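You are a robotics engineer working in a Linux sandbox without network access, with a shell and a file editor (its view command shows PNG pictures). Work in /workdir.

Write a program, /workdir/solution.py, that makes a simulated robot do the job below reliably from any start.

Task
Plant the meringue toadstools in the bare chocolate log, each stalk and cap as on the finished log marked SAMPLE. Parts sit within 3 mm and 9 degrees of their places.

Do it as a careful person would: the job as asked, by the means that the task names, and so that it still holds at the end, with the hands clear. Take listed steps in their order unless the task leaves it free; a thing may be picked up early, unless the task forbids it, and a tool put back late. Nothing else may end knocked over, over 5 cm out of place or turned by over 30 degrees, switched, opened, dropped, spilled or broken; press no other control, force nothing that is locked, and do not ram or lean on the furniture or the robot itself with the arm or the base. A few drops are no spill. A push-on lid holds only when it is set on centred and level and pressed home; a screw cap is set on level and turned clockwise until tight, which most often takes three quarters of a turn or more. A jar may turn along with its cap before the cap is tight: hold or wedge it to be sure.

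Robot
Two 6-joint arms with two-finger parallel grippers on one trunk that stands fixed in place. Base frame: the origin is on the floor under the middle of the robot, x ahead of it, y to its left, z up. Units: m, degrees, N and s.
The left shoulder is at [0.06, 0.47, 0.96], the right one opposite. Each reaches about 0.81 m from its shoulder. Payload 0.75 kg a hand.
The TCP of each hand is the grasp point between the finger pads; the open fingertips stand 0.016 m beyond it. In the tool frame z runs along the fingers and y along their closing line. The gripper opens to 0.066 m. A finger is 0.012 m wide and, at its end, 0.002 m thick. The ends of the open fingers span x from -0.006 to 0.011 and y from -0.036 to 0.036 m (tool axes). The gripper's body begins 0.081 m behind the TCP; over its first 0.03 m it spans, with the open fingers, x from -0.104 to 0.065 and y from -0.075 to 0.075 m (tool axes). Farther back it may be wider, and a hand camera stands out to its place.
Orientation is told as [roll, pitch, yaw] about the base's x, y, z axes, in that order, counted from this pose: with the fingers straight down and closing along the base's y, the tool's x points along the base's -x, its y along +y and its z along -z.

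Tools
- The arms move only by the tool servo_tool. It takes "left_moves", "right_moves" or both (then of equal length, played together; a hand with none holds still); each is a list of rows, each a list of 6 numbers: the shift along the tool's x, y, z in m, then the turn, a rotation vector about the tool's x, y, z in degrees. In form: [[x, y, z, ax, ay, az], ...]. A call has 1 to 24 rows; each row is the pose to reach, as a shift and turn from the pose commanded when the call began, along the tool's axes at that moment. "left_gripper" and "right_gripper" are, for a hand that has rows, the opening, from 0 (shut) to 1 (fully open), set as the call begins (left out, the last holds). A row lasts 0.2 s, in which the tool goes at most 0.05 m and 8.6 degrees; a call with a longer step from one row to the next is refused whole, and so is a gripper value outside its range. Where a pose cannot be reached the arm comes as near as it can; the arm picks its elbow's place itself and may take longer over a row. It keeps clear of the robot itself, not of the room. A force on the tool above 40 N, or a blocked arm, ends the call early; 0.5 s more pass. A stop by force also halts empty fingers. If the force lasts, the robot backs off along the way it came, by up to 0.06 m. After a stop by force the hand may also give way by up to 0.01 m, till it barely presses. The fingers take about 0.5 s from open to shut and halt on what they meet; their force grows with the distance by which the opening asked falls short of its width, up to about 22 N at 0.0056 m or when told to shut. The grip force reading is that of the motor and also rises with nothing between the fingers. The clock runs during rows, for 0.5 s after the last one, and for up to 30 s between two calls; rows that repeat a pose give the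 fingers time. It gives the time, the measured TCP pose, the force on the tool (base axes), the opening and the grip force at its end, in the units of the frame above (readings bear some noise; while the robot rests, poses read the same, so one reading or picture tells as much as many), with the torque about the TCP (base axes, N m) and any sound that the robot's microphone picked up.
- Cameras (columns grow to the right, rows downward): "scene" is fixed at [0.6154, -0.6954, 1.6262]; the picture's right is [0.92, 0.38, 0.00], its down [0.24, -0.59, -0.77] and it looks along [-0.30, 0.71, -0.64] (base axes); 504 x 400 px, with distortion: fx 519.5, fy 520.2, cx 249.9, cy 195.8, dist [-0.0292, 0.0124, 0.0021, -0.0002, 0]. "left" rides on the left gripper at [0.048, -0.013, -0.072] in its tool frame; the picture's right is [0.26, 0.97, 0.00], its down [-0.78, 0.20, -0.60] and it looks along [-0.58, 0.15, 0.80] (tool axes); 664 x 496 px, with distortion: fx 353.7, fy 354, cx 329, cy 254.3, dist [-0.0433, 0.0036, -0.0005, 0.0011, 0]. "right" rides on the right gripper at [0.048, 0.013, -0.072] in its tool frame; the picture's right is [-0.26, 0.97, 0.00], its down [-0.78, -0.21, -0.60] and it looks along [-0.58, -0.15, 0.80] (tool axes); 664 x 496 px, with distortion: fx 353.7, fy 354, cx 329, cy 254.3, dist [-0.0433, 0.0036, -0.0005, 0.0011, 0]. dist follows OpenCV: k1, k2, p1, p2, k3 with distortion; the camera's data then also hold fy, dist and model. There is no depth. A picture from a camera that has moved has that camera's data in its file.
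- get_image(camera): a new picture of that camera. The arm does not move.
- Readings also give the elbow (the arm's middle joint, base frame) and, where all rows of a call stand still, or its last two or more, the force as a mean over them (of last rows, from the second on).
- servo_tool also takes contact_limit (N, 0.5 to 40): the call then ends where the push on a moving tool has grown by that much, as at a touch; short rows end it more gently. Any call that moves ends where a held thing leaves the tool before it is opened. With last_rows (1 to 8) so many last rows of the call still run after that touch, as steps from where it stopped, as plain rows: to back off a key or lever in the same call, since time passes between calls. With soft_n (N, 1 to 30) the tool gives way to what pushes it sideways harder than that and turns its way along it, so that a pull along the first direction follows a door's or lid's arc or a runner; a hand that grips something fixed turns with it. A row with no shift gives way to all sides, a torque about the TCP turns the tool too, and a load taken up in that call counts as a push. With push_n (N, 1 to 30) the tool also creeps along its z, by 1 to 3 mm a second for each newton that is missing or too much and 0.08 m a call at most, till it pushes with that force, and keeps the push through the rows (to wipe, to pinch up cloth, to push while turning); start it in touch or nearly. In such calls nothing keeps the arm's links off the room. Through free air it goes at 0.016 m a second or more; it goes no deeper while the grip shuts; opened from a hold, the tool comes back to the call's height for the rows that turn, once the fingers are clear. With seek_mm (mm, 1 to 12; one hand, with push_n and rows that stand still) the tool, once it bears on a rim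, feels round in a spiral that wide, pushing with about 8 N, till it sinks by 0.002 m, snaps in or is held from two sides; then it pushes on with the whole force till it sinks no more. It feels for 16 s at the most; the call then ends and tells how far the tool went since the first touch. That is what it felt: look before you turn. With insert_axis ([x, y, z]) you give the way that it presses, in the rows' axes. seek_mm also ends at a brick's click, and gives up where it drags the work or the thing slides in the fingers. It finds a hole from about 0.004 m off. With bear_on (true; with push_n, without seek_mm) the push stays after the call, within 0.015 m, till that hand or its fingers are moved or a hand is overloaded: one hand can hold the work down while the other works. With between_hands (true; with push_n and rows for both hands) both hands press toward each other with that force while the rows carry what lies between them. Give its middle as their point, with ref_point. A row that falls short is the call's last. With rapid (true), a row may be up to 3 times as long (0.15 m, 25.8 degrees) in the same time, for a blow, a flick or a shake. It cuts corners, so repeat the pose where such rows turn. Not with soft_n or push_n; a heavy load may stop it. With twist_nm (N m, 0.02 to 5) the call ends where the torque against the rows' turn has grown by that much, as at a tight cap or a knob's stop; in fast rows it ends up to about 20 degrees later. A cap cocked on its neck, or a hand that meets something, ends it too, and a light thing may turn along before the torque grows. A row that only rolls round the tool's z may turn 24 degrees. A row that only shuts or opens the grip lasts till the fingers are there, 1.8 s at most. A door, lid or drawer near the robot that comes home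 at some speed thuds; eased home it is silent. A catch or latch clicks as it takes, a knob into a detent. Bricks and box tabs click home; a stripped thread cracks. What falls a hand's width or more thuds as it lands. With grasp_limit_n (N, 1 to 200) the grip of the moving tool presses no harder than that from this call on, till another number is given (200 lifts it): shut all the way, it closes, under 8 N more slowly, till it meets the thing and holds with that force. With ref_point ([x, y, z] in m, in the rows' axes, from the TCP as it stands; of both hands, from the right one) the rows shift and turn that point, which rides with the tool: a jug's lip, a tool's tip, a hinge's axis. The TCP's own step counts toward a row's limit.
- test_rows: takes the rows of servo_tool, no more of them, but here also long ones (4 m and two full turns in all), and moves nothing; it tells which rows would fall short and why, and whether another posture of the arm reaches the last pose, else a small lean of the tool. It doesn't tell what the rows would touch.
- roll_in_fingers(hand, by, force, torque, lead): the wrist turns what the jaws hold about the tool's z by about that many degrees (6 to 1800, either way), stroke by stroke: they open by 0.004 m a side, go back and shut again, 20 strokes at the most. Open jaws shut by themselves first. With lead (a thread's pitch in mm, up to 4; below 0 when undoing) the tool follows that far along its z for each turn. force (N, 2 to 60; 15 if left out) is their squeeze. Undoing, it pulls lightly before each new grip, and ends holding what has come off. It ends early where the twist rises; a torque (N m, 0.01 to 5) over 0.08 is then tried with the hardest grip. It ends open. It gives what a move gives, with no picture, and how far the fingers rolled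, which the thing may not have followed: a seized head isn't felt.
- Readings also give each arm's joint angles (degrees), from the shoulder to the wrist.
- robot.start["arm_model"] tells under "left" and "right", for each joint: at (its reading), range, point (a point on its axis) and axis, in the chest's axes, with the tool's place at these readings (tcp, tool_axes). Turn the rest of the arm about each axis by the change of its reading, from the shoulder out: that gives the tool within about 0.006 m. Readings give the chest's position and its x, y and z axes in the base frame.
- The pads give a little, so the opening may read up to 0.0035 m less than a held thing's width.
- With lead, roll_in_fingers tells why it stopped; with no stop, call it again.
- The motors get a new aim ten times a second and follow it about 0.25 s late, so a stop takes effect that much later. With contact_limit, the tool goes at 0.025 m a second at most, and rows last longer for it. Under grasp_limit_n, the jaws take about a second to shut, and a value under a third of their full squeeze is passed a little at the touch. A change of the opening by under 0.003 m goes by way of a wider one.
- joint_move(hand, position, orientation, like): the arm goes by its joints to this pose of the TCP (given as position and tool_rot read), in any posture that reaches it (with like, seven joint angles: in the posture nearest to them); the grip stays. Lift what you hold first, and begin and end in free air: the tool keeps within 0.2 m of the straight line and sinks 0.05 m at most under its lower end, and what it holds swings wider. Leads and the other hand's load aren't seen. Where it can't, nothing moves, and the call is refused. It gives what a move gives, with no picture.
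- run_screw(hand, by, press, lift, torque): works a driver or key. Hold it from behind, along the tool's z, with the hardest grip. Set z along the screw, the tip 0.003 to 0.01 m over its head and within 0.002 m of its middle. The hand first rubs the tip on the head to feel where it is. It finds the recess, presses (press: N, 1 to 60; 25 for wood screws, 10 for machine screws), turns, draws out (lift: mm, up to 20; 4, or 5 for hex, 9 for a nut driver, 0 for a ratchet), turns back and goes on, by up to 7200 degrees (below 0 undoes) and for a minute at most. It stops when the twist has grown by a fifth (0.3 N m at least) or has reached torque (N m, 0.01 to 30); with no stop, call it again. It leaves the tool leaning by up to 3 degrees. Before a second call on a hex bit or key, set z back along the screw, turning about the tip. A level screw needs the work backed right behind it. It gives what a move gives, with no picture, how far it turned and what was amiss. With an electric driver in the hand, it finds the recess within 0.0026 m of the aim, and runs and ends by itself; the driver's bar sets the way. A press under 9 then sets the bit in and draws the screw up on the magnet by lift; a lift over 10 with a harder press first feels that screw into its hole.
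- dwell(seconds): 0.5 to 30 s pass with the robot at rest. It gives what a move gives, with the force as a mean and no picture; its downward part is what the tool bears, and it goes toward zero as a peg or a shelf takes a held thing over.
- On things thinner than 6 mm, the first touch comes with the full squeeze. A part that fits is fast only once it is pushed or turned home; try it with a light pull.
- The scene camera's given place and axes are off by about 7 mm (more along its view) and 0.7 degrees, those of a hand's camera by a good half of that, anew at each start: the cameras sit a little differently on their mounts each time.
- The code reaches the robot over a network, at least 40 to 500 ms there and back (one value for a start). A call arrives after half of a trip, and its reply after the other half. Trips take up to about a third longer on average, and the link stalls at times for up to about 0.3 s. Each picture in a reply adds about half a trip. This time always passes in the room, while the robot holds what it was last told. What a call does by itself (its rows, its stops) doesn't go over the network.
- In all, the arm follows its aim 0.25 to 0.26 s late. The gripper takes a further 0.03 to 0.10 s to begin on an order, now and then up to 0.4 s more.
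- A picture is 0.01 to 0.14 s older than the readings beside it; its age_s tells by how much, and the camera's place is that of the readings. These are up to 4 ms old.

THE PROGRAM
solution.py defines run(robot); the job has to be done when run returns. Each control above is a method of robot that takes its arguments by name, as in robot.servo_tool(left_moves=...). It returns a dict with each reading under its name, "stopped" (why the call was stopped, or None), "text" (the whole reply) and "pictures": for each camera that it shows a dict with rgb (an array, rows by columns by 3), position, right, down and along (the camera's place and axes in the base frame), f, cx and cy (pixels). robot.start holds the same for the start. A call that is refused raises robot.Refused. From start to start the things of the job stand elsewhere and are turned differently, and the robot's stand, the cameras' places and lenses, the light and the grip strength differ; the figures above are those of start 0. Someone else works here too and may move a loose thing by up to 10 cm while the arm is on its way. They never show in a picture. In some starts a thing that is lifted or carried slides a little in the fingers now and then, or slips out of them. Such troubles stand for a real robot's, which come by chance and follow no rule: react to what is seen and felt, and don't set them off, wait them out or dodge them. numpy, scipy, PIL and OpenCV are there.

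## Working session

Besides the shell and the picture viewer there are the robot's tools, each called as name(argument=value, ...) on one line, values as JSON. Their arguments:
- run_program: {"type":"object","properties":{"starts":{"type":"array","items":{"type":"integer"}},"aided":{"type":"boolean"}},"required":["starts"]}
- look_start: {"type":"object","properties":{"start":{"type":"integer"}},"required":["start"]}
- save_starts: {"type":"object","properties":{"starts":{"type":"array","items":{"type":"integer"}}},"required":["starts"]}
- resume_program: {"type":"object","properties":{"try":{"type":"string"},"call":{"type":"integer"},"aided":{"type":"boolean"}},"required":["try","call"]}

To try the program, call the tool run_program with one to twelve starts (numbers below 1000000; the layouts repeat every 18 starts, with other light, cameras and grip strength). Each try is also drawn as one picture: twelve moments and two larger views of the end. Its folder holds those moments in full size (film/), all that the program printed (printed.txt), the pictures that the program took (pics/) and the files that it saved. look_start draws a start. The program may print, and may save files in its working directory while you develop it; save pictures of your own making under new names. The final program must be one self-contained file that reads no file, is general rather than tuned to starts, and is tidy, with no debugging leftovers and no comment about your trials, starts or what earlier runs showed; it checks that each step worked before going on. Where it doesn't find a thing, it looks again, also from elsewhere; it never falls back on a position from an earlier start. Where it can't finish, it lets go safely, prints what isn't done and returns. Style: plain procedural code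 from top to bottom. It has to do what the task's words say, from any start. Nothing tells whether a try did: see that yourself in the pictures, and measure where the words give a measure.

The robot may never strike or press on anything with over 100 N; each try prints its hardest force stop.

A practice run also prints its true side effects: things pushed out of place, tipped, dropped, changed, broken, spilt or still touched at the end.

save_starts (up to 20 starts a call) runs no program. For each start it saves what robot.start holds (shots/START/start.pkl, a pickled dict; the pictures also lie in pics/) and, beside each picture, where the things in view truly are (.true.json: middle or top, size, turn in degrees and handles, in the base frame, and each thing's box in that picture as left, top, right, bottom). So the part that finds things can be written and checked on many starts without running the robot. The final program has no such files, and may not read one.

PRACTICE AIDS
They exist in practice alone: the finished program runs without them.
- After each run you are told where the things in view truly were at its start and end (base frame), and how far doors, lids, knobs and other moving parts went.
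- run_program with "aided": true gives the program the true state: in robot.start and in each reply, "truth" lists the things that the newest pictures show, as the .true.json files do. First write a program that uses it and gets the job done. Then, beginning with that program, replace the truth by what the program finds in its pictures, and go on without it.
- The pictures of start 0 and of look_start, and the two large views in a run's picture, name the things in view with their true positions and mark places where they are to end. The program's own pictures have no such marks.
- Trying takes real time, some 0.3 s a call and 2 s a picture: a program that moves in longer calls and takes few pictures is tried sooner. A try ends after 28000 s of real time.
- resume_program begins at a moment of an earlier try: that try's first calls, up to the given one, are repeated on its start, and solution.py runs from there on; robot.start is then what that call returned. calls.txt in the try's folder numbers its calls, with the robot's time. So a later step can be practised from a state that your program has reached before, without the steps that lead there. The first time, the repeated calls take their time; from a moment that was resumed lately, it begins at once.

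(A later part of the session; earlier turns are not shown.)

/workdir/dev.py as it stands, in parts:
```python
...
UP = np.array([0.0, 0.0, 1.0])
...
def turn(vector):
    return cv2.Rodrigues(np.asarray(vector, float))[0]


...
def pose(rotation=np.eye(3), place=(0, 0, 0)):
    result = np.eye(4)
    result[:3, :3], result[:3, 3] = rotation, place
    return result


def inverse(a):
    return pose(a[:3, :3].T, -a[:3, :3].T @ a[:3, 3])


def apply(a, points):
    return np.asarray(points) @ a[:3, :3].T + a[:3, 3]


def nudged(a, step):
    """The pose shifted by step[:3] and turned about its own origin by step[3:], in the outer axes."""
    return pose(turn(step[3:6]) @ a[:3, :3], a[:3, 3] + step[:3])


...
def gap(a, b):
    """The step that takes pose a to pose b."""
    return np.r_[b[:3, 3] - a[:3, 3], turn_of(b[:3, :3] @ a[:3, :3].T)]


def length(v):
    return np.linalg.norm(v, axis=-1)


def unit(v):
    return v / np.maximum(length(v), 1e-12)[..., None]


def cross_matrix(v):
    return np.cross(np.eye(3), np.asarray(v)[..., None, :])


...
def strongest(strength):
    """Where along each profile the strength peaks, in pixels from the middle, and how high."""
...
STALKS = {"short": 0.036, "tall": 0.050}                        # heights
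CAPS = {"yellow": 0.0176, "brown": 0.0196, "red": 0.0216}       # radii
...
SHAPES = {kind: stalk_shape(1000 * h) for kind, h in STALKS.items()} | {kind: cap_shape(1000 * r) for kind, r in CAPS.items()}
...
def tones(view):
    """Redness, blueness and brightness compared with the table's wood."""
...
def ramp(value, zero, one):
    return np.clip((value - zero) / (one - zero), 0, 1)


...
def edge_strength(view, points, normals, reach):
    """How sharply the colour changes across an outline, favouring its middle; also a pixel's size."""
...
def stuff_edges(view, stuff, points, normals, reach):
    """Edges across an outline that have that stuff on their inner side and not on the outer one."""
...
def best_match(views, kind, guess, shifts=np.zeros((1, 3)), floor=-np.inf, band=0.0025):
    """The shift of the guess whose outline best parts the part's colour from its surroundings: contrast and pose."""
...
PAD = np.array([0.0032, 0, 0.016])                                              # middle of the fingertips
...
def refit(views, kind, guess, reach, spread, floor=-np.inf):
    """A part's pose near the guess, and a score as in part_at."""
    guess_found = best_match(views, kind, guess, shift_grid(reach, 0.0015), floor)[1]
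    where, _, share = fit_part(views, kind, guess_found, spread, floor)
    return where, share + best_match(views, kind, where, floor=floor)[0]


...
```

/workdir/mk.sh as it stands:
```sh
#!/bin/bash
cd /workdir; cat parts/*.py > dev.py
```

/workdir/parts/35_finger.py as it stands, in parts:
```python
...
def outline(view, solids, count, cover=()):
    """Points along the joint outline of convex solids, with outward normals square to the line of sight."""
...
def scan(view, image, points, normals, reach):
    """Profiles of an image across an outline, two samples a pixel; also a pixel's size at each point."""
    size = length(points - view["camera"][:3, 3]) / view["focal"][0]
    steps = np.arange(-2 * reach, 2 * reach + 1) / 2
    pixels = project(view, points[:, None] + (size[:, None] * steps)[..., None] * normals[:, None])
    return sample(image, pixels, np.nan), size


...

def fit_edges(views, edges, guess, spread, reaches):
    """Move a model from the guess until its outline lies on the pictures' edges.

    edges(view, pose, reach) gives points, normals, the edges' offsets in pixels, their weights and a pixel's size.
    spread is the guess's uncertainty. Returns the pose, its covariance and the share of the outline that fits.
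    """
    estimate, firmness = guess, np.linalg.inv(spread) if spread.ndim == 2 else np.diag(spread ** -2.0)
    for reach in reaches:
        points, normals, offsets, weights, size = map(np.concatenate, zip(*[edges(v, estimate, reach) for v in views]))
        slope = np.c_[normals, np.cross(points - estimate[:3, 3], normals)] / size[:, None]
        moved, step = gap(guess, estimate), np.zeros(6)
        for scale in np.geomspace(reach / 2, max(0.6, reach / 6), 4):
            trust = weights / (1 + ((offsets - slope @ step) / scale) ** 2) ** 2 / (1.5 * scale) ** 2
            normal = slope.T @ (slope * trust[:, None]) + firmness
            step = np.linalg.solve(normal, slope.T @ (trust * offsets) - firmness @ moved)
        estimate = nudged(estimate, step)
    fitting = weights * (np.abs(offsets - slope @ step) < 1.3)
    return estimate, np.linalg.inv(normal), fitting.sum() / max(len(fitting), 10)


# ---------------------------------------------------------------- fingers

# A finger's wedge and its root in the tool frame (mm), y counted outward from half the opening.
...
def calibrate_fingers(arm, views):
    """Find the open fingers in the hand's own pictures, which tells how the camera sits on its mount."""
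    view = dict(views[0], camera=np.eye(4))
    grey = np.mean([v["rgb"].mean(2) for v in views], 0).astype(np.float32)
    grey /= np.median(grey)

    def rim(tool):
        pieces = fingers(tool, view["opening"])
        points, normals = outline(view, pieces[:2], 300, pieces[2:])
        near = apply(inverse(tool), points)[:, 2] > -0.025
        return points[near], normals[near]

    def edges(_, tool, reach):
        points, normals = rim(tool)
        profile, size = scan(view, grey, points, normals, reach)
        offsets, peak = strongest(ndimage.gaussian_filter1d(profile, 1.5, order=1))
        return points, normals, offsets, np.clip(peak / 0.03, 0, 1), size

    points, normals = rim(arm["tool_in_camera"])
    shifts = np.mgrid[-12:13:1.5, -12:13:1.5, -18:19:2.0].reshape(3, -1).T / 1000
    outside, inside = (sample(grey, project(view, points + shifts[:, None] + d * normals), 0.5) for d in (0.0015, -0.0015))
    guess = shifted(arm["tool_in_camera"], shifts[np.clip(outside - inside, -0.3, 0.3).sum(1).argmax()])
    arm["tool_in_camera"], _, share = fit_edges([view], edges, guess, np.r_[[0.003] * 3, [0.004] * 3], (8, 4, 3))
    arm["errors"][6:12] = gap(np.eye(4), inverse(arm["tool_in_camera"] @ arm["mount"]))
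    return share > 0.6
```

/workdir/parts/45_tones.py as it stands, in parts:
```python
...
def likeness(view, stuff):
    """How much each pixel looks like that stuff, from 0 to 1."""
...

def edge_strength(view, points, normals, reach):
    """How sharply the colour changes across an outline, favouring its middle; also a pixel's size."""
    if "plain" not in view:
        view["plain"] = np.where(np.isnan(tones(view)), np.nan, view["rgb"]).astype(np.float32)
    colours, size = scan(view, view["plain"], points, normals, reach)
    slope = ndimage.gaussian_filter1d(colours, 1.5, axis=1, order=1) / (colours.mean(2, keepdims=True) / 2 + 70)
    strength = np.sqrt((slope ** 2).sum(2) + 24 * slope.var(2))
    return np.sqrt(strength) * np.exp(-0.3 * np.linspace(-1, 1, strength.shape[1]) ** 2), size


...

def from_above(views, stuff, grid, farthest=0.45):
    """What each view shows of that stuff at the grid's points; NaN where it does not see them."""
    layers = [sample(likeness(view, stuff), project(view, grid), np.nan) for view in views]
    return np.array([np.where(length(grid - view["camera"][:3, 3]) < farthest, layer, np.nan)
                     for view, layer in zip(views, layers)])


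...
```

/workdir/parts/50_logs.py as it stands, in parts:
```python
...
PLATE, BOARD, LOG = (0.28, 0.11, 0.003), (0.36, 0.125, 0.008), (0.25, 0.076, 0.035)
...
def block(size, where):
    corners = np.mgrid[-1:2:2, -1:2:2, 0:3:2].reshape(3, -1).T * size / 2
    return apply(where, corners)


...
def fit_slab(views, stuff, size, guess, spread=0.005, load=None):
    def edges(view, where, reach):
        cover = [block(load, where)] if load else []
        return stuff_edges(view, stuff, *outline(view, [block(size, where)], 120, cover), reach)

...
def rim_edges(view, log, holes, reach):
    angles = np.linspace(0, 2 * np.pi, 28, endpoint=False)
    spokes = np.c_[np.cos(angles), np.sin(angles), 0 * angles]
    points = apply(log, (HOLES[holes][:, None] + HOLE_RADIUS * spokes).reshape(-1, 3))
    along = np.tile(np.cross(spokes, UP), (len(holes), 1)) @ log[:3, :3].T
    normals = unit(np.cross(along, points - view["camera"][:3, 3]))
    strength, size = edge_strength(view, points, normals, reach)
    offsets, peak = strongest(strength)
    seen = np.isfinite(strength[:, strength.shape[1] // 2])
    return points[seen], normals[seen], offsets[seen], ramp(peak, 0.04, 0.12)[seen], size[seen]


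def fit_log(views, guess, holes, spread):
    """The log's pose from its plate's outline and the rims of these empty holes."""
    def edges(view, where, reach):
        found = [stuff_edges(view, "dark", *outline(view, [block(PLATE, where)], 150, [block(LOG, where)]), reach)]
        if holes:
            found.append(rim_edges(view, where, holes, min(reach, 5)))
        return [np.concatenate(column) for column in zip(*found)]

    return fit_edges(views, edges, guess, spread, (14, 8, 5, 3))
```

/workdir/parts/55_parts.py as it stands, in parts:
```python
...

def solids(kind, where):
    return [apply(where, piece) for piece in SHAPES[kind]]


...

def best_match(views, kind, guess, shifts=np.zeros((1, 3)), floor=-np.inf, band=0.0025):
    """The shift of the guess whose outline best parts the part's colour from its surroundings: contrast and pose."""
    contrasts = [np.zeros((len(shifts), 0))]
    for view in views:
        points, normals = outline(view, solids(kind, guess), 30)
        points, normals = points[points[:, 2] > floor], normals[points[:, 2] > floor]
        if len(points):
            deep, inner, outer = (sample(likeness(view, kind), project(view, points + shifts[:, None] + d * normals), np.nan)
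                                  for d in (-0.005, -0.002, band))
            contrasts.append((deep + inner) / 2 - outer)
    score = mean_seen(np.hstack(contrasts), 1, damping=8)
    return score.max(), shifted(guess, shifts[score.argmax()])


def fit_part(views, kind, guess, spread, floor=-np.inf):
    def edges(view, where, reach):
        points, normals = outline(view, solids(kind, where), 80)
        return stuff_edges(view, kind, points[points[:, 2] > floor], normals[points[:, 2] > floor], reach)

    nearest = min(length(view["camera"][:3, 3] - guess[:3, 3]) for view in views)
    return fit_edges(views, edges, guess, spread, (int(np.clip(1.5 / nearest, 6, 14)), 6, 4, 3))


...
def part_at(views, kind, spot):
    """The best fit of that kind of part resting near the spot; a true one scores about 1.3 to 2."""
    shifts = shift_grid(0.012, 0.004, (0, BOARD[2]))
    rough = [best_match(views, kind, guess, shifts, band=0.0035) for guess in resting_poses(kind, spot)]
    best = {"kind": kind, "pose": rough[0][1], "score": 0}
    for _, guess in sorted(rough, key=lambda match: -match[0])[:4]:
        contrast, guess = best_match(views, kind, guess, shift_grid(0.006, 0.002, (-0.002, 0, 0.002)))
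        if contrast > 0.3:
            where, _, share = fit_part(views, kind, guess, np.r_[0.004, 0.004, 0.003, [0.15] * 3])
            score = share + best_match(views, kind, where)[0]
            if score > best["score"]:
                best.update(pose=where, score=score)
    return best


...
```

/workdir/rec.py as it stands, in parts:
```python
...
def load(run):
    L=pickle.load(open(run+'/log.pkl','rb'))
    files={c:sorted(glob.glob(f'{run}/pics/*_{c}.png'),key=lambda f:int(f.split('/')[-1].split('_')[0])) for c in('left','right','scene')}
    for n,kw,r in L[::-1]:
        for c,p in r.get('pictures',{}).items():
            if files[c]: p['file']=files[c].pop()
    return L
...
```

View /workdir/v/m.png

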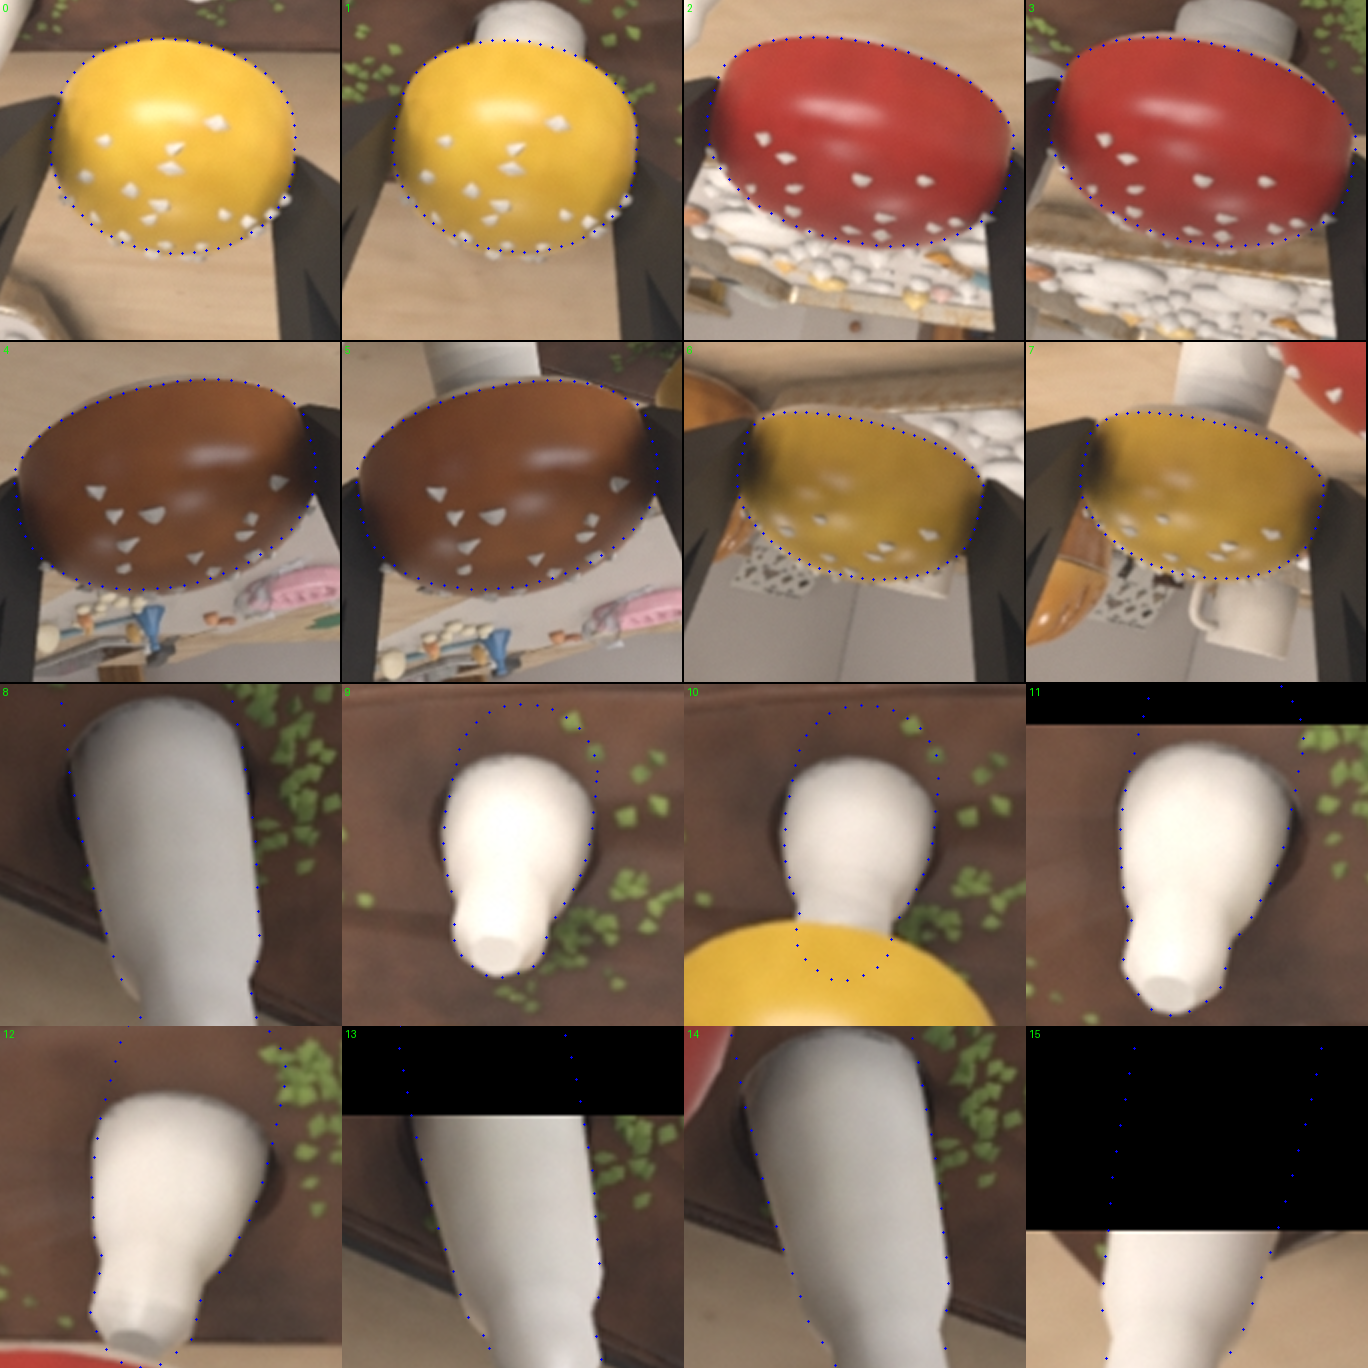

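```bash
cd /workdir; python - <<'EOF'
s=open('parts/35_finger.py').read()
old=s[s.index('def fit_edges'):s.index('# ---------------------------------------------------------------- fingers')]
new='''def fit_edges(views, edges, guess, spread, reaches):
    """Move a model from the guess until its outline lies on the pictures' edges.

    edges(view, pose, reach) gives points, normals, the edges' offsets in pixels, their weights and a pixel's size.
    spread is the guess's uncertainty. Blur may swell the whole outline a little, which is the seventh unknown.
    Returns the pose and the share of the outline that fits.
    """
    estimate, firmness = guess, np.eye(7) / 0.7 ** 2
    firmness[:6, :6] = np.linalg.inv(spread) if spread.ndim == 2 else np.diag(spread ** -2.0)
    for reach in reaches:
        points, normals, offsets, weights, size = map(np.concatenate, zip(*[edges(v, estimate, reach) for v in views]))
        slope = np.c_[normals, np.cross(points - estimate[:3, 3], normals), size] / size[:, None]
        moved, step = np.r_[gap(guess, estimate), 0], np.zeros(7)
        for scale in np.geomspace(reach / 2, max(0.6, reach / 6), 4):
            trust = weights / (1 + ((offsets - slope @ step) / scale) ** 2) ** 2 / (1.5 * scale) ** 2
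            step = np.linalg.solve(slope.T @ (slope * trust[:, None]) + firmness, slope.T @ (trust * offsets) - firmness @ moved)
        estimate = nudged(estimate, step)
    fitting = weights * (np.abs(offsets - slope @ step) < 1.3)
    return estimate, fitting.sum() / max(len(fitting), 10)


'''
s=s.replace(old,new).replace('arm["tool_in_camera"], _, share = fit_edges','arm["tool_in_camera"], share = fit_edges')
open('parts/35_finger.py','w').write(s)
s=open('parts/55_parts.py').read()
s=s.replace('''def solids(kind, where):
    return [apply(where, piece) for piece in SHAPES[kind]]''','''def solids(kind, where, sunk=0.0):
    """The part's convex pieces, without so much of its foot as is sunk in a hole."""
    return [apply(where, np.maximum(piece, [-1, -1, sunk])) for piece in SHAPES[kind]]''')
s=s.replace('floor=-np.inf, band','sunk=0.0, band').replace('''outline(view, solids(kind, guess), 30)
        points, normals = points[points[:, 2] > floor], normals[points[:, 2] > floor]
''','''outline(view, solids(kind, guess, sunk), 30)
''').replace('''def fit_part(views, kind, guess, spread, floor=-np.inf):
    def edges(view, where, reach):
        points, normals = outline(view, solids(kind, where), 80)
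        return stuff_edges(view, kind, points[points[:, 2] > floor], normals[points[:, 2] > floor], reach)
''','''def fit_part(views, kind, guess, spread, sunk=0.0):
    def edges(view, where, reach):
        return stuff_edges(view, kind, *outline(view, solids(kind, where, sunk), 80), reach)
''').replace('where, _, share','where, share')
open('parts/55_parts.py','w').write(s)
EOF
./mk.sh; cat > an15.py <<'EOF'
from data import *; import dev
D=pickle.load(open('v/D12.pkl','rb'))
# planted stalks seen in several close views: residual edge offset by height
groups={}
for d in D:
    if d['name']=='refit' and d['args'][0] in STALKS and len(d['args'])>4:
        groups.setdefault((d['args'][0],round(d['args'][1][1,3]/.048)),[]).append(d)
rows=[]
for (k,_),ds in groups.items():
    views=[dict(d['view']) for d in ds]
    for d,v in zip(ds,views):
        g=d['args'][1]
        w,sh=fit_part([v],k,g,np.r_[.001,.001,.0005,[.01]*3],sunk=.0125)
        p,n=outline(v,solids(k,w,.0125),200); p,n,o,wt,sz=stuff_edges(v,k,p,n,4)
        loc=apply(inverse(w),p); side=np.abs(n@w[:3,2])<.35
        rows+=[(k=='tall',z*1000,oo*s*1000,ww,sd) for z,oo,s,ww,sd in zip(loc[:,2],o,sz,wt,side)]
        look_dir=unit(v['camera'][:2,2]); e=(w[:3,3]-g[:3,3])*1000
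        print(k,v['arm']['hand'][0],'along %.1f across %.1f z %.1f'%(e[:2]@look_dir,np.cross(look_dir,e[:2]),e[2]),round(sh,2),end=' | ')
    print()
R=np.array(rows,float)
for t,h in ((0,36),(1,50)):
    for sd in (1,0):
        r=R[(R[:,0]==t)&(R[:,3]>.5)&(R[:,4]==sd)]
        print(h,'side' if sd else 'end',[(z,round(np.median(r[m,2]),2)) for z in range(12,h+1,2) for m in [(r[:,1]>=z)&(r[:,1]<z+2)] if m.sum()>8])
EOF
python an15.py 2>&1 | grep -v Deprec | sed 's/np.float64//g'
```

```text
  print(k,v['arm']['hand'][0],'along %.1f across %.1f z %.1f'%(e[:2]@look_dir,np.cross(look_dir,e[:2]),e[2]),round(sh,2),end=' | ')
short l along -1.3 across -0.4 z -0.3 1.0 | short l along -0.6 across -0.4 z -0.1 1.0 | short l along -0.4 across 0.1 z -0.0 0.72 | 
short l along -0.8 across -0.9 z -0.4 0.98 | short l along -0.4 across -0.7 z -0.2 1.0 | short l along -0.6 across -1.0 z -0.3 1.0 | 
tall l along -0.8 across 0.7 z -0.3 1.0 | 
tall r along -1.2 across 0.3 z -0.4 0.9 | tall l along -1.1 across -0.4 z -0.4 1.0 | tall l along -0.6 across -0.2 z -0.5 0.84 | 
tall r along -1.2 across 0.2 z -0.4 0.92 | tall r along -1.2 across 0.7 z -0.3 0.95 | tall r along -1.0 across 0.9 z -0.5 0.9 | 
36 side [(12, (0.12)), (14, (0.23)), (16, (0.09)), (18, (-0.0)), (20, (0.1)), (22, (0.08)), (28, (0.11)), (30, (0.11)), (32, (0.09))]
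36 end [(12, (-0.0)), (22, (0.01)), (24, (-0.06)), (32, (-0.05)), (34, (-0.21)), (36, (-0.22))]
50 side [(12, (-0.07)), (14, (0.01)), (16, (0.0)), (18, (-0.0)), (20, (-0.03)), (22, (-0.07)), (24, (-0.15)), (26, (-0.09)), (28, (0.01)), (30, (0.07)), (32, (0.11)), (34, (0.18)), (36, (0.05)), (38, (-0.03)), (42, (-0.05)), (44, (-0.02)), (46, (-0.04))]
50 end [(12, (-0.13)), (36, (-0.15)), (38, (-0.28)), (46, (-0.11)), (48, (-0.2)), (50, (-0.19))]
```

```bash
cd /workdir; cat > an16.py <<'EOF'
from data import *; import dev,time,sys
D=pickle.load(open('v/D12.pkl','rb'))
def plain_edges(view, points, normals, reach):
    strength, size = edge_strength(view, points, normals, reach)
    offsets, peak = strongest(strength)
    seen = np.isfinite(strength[:, strength.shape[1] // 2])
    return points[seen], normals[seen], offsets[seen], ramp(peak, 0.04, 0.12)[seen], size[seen]
def in_hand2(view, kind, held, mode):
    own = dict(view, camera=inverse(view["arm"]["tool_in_camera"])); tones(own)
    pinch = PAD - 0.005 * UP
    def edges(v, where, reach):
        rim=outline(v, solids(kind, where), 80)
        return plain_edges(v,*rim,reach) if mode&1 and kind in STALKS else stuff_edges(v,kind,*rim,reach)
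    def fit(guess):
        lever = np.eye(6)
        lever[:3, 3:] = -cross_matrix(guess[:3, 3] - pinch)
        spread = lever @ np.diag(np.r_[0.002, 0.0006, 0.002, 0.03, 0.08, 0.03] ** 2) @ lever.T
        where,share=fit_edges([own],edges,guess,spread,(14,8,4,3))
        return where,share,best_match([own],kind,where)[0]
    res=[]
    about=pose(place=pinch)
    for x,z,a in [(0,0,0)]+[(x,z,a) for x in (-5,0,5) for z in (-5,0,5) for a in (-14,0,14)]:
        w,sh,c=fit(about@pose(turn([0,np.radians(a),0]),[x/1e3,0,z/1e3])@inverse(about)@held)
        g=gap(inverse(about)@held,inverse(about)@w)
        res.append((sh+(0.5*c if mode&2 else 0)-length(apply(w@inverse(held),pinch)-pinch)*10-length(g[3:])*.3,w,sh,c))
    return max(res,key=lambda r:r[0])
rng=np.random.default_rng(0)
H=[d for d in D if d['name']=='in_hand']; H=[d for i,d in enumerate(H) if i%4!=3]
for mode in (0,2,3):
    t=time.time(); out=[]
    for d in H:
        k=d['args'][0]; ref=d['result'][0]; about=pose(place=PAD-.005*UP)
        r0=in_hand2(d['view'],k,ref,mode); e0=gap(ref,r0[1])
        g=about@pose(turn([0,rng.uniform(-.3,.3),0]),[rng.uniform(-.006,.006),0,rng.uniform(-.006,.006)])@inverse(about)@ref
        r=in_hand2(d['view'],k,g,mode); e=gap(r0[1],r[1])
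        out.append((k in STALKS,length(e0[:3])*1e3,np.degrees(e0[4]),r0[2],r0[3],length(e[:3])*1e3,np.degrees(e[4]),r[2]))
    o=np.array(out); print('mode',mode,time.time()-t)
    for st in (1,0):
        for c,name in enumerate(['d0','a0','share','contr','d','a','share'],1): print(name,o[o[:,0]==st,c])
EOF
python an16.py
```

```text
mode 0 46.14594292640686
d0 [5.34 1.06 0.99 0.34 4.87 5.05 0.3  0.36 0.36 0.4  0.18 0.39 0.04 9.07 9.17]
a0 [  4.8    6.56   6.31   1.62 -11.74 -12.25   1.33   1.03   0.63   1.38   0.78   1.61  -0.03 -15.84 -16.22]
share [0.81 0.94 0.95 0.67 0.76 0.75 0.78 0.92 0.92 0.86 0.7  0.87 0.56 0.78 0.8 ]
contr [0.39 0.6  0.57 0.46 0.54 0.51 0.54 0.58 0.58 0.42 0.57 0.59 0.37 0.49 0.58]
d [ 5.55  1.22  2.63 10.71  2.38  0.37  3.97  0.05  0.84  1.52  0.98  0.36  0.07  0.99  7.59]
a [-8.16 -6.03 -6.88 12.9  21.62  2.67 -6.22 -0.14  1.79  3.07  3.9   0.22  0.12  0.95 20.84]
share [0.83 0.84 0.93 0.57 0.65 0.76 0.77 0.92 0.86 0.85 0.75 0.87 0.56 0.76 0.7 ]
d0 [1.65 1.24 1.8  2.94 1.4  1.52 1.63 4.22 1.95 0.59 0.78 0.18]
a0 [-2.98 -0.57  0.72 -1.27 -1.81 -0.7   1.64  2.17  2.28  0.64 -0.99  0.79]
share [0.87 0.87 0.86 0.93 0.86 0.88 0.64 0.61 0.65 0.88 0.91 0.89]
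contr [0.65 0.68 0.68 0.66 0.66 0.67 0.44 0.6  0.57 0.59 0.67 0.66]
d [0.76 0.1  2.16 0.36 2.22 0.08 1.36 1.48 0.26 2.09 3.18 5.03]
a [ 4.77 -0.24 -1.92 -0.53  1.73 -0.31  0.08 -0.   -0.04  0.11  2.22 -2.05]
share [0.85 0.87 0.84 0.89 0.82 0.85 0.65 0.58 0.65 0.91 0.96 0.92]
mode 2 46.8067672252655
d0 [5.34 1.06 0.57 0.34 4.87 5.05 0.3  0.36 0.36 1.65 0.18 0.39 0.04 9.07 9.17]
a0 [  4.8    6.56   2.11   1.62 -11.74 -12.25   1.33   1.03   0.63  -1.63   0.78   1.61  -0.03 -15.84 -16.22]
share [0.81 0.94 0.91 0.67 0.76 0.75 0.78 0.92 0.92 0.87 0.7  0.87 0.56 0.78 0.8 ]
contr [0.39 0.6  0.59 0.46 0.54 0.51 0.54 0.58 0.58 0.43 0.57 0.59 0.37 0.49 0.58]
d [3.34 0.81 2.12 0.15 7.53 7.01 0.34 1.33 0.69 3.53 3.23 1.77 2.32 5.07 8.73]
a [ -3.07   0.61   8.9    0.24   7.57 -10.83  -0.16   3.38  -0.86  -2.58  -5.48   4.34 -13.45   2.13  21.26]
share [0.76 0.91 0.95 0.68 0.7  0.79 0.76 0.95 0.9  0.86 0.68 0.86 0.52 0.79 0.73]
d0 [4.33 1.24 0.64 2.94 1.4  1.52 1.63 4.22 1.95 0.59 0.78 0.18]
a0 [-2.61 -0.57 -1.99 -1.27 -1.81 -0.7   1.64  2.17  2.28  0.64 -0.99  0.79]
share [0.89 0.87 0.85 0.93 0.86 0.88 0.64 0.61 0.65 0.88 0.91 0.89]
contr [0.68 0.68 0.7  0.66 0.66 0.67 0.44 0.6  0.57 0.59 0.67 0.66]
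d [4.36 1.99 1.46 0.93 0.76 0.55 0.99 1.52 0.79 0.49 0.8  1.45]
a [ 0.43 -1.19  1.67 -0.44  1.73 -1.2   1.47  3.24 -0.4  -2.03 30.6  -3.12]
share [0.89 0.86 0.86 0.9  0.82 0.88 0.63 0.62 0.65 0.94 0.93 0.9 ]
mode 3 38.679898500442505
d0 [0.58 0.65 0.65 2.27 0.2  0.26 0.26 0.26 0.31 0.48 0.42 0.35 0.61 0.5  0.53]
a0 [2.63 2.11 1.94 1.67 0.04 0.11 0.91 0.88 0.45 1.94 1.68 1.37 2.11 2.14 2.07]
share [1.   1.   1.   0.96 0.96 0.96 0.99 1.   1.   0.98 1.   1.   0.98 0.96 0.94]
contr [0.39 0.6  0.6  0.48 0.59 0.54 0.54 0.58 0.58 0.42 0.57 0.59 0.35 0.43 0.47]
d [0.8  2.45 0.26 4.79 1.39 0.22 0.42 1.62 1.62 0.83 1.57 1.12 0.38 7.27 0.87]
a [ -1.33   4.22   1.99  -2.42  -1.66   0.36   0.33  -1.4   -1.95   1.8    4.76   2.07  -0.94 -19.51   2.09]
share [1.   1.   1.   0.98 0.95 1.   1.   1.   1.   0.98 1.   1.   1.   0.89 0.96]
d0 [4.33 1.24 0.64 2.94 1.4  1.52 1.63 4.22 1.95 0.59 0.78 0.18]
a0 [-2.61 -0.57 -1.99 -1.27 -1.81 -0.7   1.64  2.17  2.28  0.64 -0.99  0.79]
share [0.89 0.87 0.85 0.93 0.86 0.88 0.64 0.61 0.65 0.88 0.91 0.89]
contr [0.68 0.68 0.7  0.66 0.66 0.67 0.44 0.6  0.57 0.59 0.67 0.66]
d [0.95 1.52 1.24 0.23 0.2  2.82 0.33 3.27 2.35 1.44 0.42 0.32]
a [-0.11 -0.23  1.32 -0.36  0.91 -4.47  0.31  2.9  -0.61 -3.18 -0.25 -2.01]
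share [0.89 0.87 0.86 0.9  0.83 0.86 0.65 0.63 0.63 0.92 0.93 0.9 ]
```

```bash
cd /workdir; python - <<'EOF'
s=open('parts/35_finger.py').read()
s=s.replace('def fit_edges(views, edges, guess, spread, reaches):','def fit_edges(views, edges, guess, spread, reaches, begin=None):')
s=s.replace('estimate, firmness = guess, np.eye(7) / 0.7 ** 2','estimate, firmness = guess if begin is None else begin, np.eye(7) / 0.7 ** 2')
s=s.replace('"""Move a model from the guess until','"""Move a model from the guess, or from begin, until')
open('parts/35_finger.py','w').write(s)
s=open('parts/45_tones.py').read()
old=s[s.index('def edge_strength'):s.index('def from_above')]
new='''def edges_across(view, points, normals, reach, stuff=None):
    """The sharpest changes of colour across an outline, as fit_edges needs them; best with that stuff inside only."""
    if "plain" not in view:
        view["plain"] = np.where(np.isnan(tones(view)), np.nan, view["rgb"]).astype(np.float32)
    colours, size = scan(view, view["plain"], points, normals, reach)
    slope = ndimage.gaussian_filter1d(colours, 1.5, axis=1, order=1) / (colours.mean(2, keepdims=True) / 2 + 70)
    strength = ((slope ** 2).sum(2) + 24 * slope.var(2)) ** 0.25 * np.exp(-0.3 * np.linspace(-1, 1, slope.shape[1]) ** 2)
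    if stuff:
        aside = 2.5 * size[:, None] * normals
        inner = scan(view, likeness(view, "pale" if stuff in STALKS else stuff), points - aside, normals, reach)[0]
        outer = scan(view, likeness(view, stuff), points + aside, normals, reach)[0]
        strength *= (0.1 + inner) * (1 - 0.7 * np.nan_to_num(outer))
    offsets, peak = strongest(strength)
    seen = np.isfinite(strength[:, strength.shape[1] // 2])
    return points[seen], normals[seen], offsets[seen], ramp(peak, 0.04, 0.13)[seen], size[seen]


'''
s=s.replace(old,new); open('parts/45_tones.py','w').write(s)
s=open('parts/50_logs.py').read()
s=s.replace('stuff_edges(view, stuff, *outline(view, [block(size, where)], 120, cover), reach)','edges_across(view, *outline(view, [block(size, where)], 120, cover), reach, stuff)')
s=s.replace('stuff_edges(view, "dark", *outline(view, [block(PLATE, where)], 150, [block(LOG, where)]), reach)','edges_across(view, *outline(view, [block(PLATE, where)], 150, [block(LOG, where)]), reach, "dark")')
old=s[s.index('    normals = unit(np.cross(along, points - view["camera"][:3, 3]))\n    strength'):s.index('def fit_log')]
s=s.replace(old,'    return edges_across(view, points, unit(np.cross(along, points - view["camera"][:3, 3])), reach)\n\n\n')
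open('parts/50_logs.py','w').write(s)
s=open('parts/55_parts.py').read()
s=s.replace('stuff_edges(view, kind, *outline(view, solids(kind, where, sunk), 80), reach)','edges_across(view, *outline(view, solids(kind, where, sunk), 80), reach, kind)')
open('parts/55_parts.py','w').write(s)
EOF
./mk.sh; cat > an16.py <<'EOF'
from data import *; import dev,time,sys
D=pickle.load(open('v/D12.pkl','rb'))
PINCH=pose(place=PAD-0.005*UP)
def in_hand2(view, kind, held, mode):
    own = dict(view, camera=inverse(view["arm"]["tool_in_camera"])); tones(own)
    lever = np.eye(6)
    lever[:3, 3:] = -cross_matrix(held[:3, 3] - PINCH[:3,3])
    spread = lever @ np.diag(np.r_[0.001, 0.0006, 0.001, 0.03, 0.04, 0.03] ** 2) @ lever.T
    wide = lever @ np.diag(np.r_[0.004, 0.0006, 0.004, 0.04, 0.2, 0.04] ** 2) @ lever.T
    def edges(v, where, reach):
        return edges_across(v,*outline(v, solids(kind, where), 80),reach,kind if kind in CAPS and mode&1 else None)
    def score(w,sh): return sh+0.5*best_match([own],kind,w)[0]
    w0,sh0=fit_edges([own],edges,held,spread,(14,8,4,3))
    res=[]
    for x,z,a in [(x,z,a) for x in (-5,0,5) for z in (-5,0,5) for a in (-14,0,14)]:
        w,sh=fit_edges([own],edges,held,wide,(14,8,4,3),PINCH@pose(turn([0,np.radians(a),0]),[x/1e3,0,z/1e3])@inverse(PINCH)@held)
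        res.append((score(w,sh),w,sh))
    b=max(res,key=lambda r:r[0])
    return (score(w0,sh0),w0,sh0),b
rng=np.random.default_rng(0)
H=[d for d in D if d['name']=='in_hand']; H=[d for i,d in enumerate(H) if i%4!=3]
for mode in (0,1):
    t=time.time(); out=[]
    for d in H:
        k=d['args'][0]; ref=d['result'][0]; about=PINCH
        if mode and k in STALKS: continue
        n0,r0=in_hand2(d['view'],k,ref,mode); e0=gap(n0[1],r0[1])
        g=about@pose(turn([0,rng.uniform(-.3,.3),0]),[rng.uniform(-.006,.006),0,rng.uniform(-.006,.006)])@inverse(about)@ref
        n,r=in_hand2(d['view'],k,g,mode); e=gap(r0[1],r[1])
        out.append((k in STALKS,length(e0[:3])*1e3,np.degrees(e0[4]),n0[2],n0[0],r0[0],length(e[:3])*1e3,np.degrees(e[4]),r[0],n[0],length(gap(r0[1],n[1])[:3])*1e3))
    o=np.array(out); print('mode',mode,time.time()-t)
    for st in (1,0):
        for c,name in enumerate(['d0','a0','nshare','nscore','wscore','d','a','score','nscore','nd'],1):
            if (o[:,0]==st).any(): print(name,o[o[:,0]==st,c])
EOF
python an16.py
```

```text
mode 0 32.89712429046631
d0 [1.14 0.53 0.38 6.   0.03 0.23 0.35 0.44 0.04 0.84 0.79 0.51 0.3  0.26 0.43]
a0 [  2.84   2.05   1.33 -11.32  -0.55   0.49   0.47   0.54   0.01   1.9    1.66   0.99   1.87   1.91   1.65]
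nshare [1.   1.   1.   0.87 0.96 0.98 0.98 1.   1.   0.98 1.   1.   0.98 0.96 0.93]
nscore [1.2  1.29 1.29 1.11 1.25 1.25 1.26 1.29 1.29 1.19 1.29 1.29 1.16 1.18 1.17]
wscore [1.2  1.31 1.3  1.16 1.27 1.24 1.26 1.29 1.29 1.19 1.29 1.3  1.15 1.17 1.2 ]
d [0.65 0.5  0.18 7.16 0.69 0.34 0.66 0.81 1.83 0.73 0.54 0.19 0.05 0.14 0.02]
a [-0.98 -2.02 -0.21 12.45  3.06 -2.06 -0.7  -1.23  1.18  0.78  0.02 -0.22  0.07 -0.47  0.18]
score [1.2  1.29 1.3  1.21 1.22 1.28 1.26 1.29 1.29 1.21 1.29 1.3  1.15 1.17 1.2 ]
nscore [0.8  1.03 1.01 0.74 0.93 0.91 0.92 1.16 1.18 0.73 0.81 1.02 0.64 1.12 1.25]
nd [ 6.54  7.2   3.2  17.78  2.07  3.46  6.54  3.17  5.3   9.96  6.98  4.52  6.85  1.22  1.31]
d0 [0.84 0.47 0.25 0.68 4.03 0.32 5.89 4.64 0.33 1.45 0.14 0.2 ]
a0 [-1.09  0.04  0.06 -0.4   4.22 -0.5   5.61  4.84 -0.33 -1.21 -0.34 -0.14]
nshare [0.98 0.95 0.93 0.9  0.93 0.93 0.89 0.88 0.88 0.93 0.98 0.98]
nscore [1.31 1.29 1.28 1.23 1.26 1.26 1.09 1.13 1.13 1.23 1.32 1.31]
wscore [1.32 1.3  1.28 1.26 1.32 1.28 1.1  1.22 1.18 1.24 1.32 1.31]
d [0.29 0.11 0.83 2.18 4.59 0.41 4.8  5.62 0.83 1.31 1.17 0.53]
a [ 0.28 -0.57 -0.06  2.93 -4.1   0.16 -5.13 -5.58 -1.15  0.97 -0.49  0.12]
score [1.29 1.27 1.27 1.26 1.27 1.28 1.14 1.14 1.2  1.24 1.32 1.31]
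nscore [0.9  0.92 0.89 0.65 0.62 0.6  1.17 0.73 0.87 0.64 0.8  1.  ]
nd [ 1.15  2.88  5.16  4.6  10.66  6.56  4.12  7.18  5.66  6.3   6.19  4.26]
mode 1 18.408252477645874
d0 [1.3  0.73 0.02 0.59 0.55 0.4  2.01 4.92 5.54 0.89 0.85 0.44]
a0 [-1.08 -0.46  0.03 -0.29 -0.05 -0.18  1.29  3.91  6.03 -0.25 -0.28 -0.2 ]
nshare [0.91 0.85 0.85 0.88 0.8  0.84 0.53 0.5  0.52 0.86 0.93 0.89]
nscore [1.23 1.2  1.2  1.21 1.13 1.17 0.75 0.76 0.78 1.16 1.27 1.21]
wscore [1.22 1.21 1.22 1.2  1.16 1.17 0.88 0.91 0.97 1.18 1.25 1.21]
d [0.65 0.16 0.45 1.35 2.87 0.33 0.66 3.27 0.92 0.1  1.02 2.38]
a [ 0.17 -0.04  1.73  0.73  3.69 -0.34  0.18 -1.66 -0.67 -0.3  -0.08 30.32]
score [1.2  1.21 1.18 1.19 1.1  1.18 0.87 0.88 0.99 1.18 1.27 1.24]
nscore [1.22 0.78 0.54 0.72 0.1  0.36 0.33 0.61 0.9  0.63 0.57 0.78]
nd [ 1.05  1.59  1.73 11.09  9.45  4.4   6.1  11.02  1.2   0.46  7.13  3.9 ]
```

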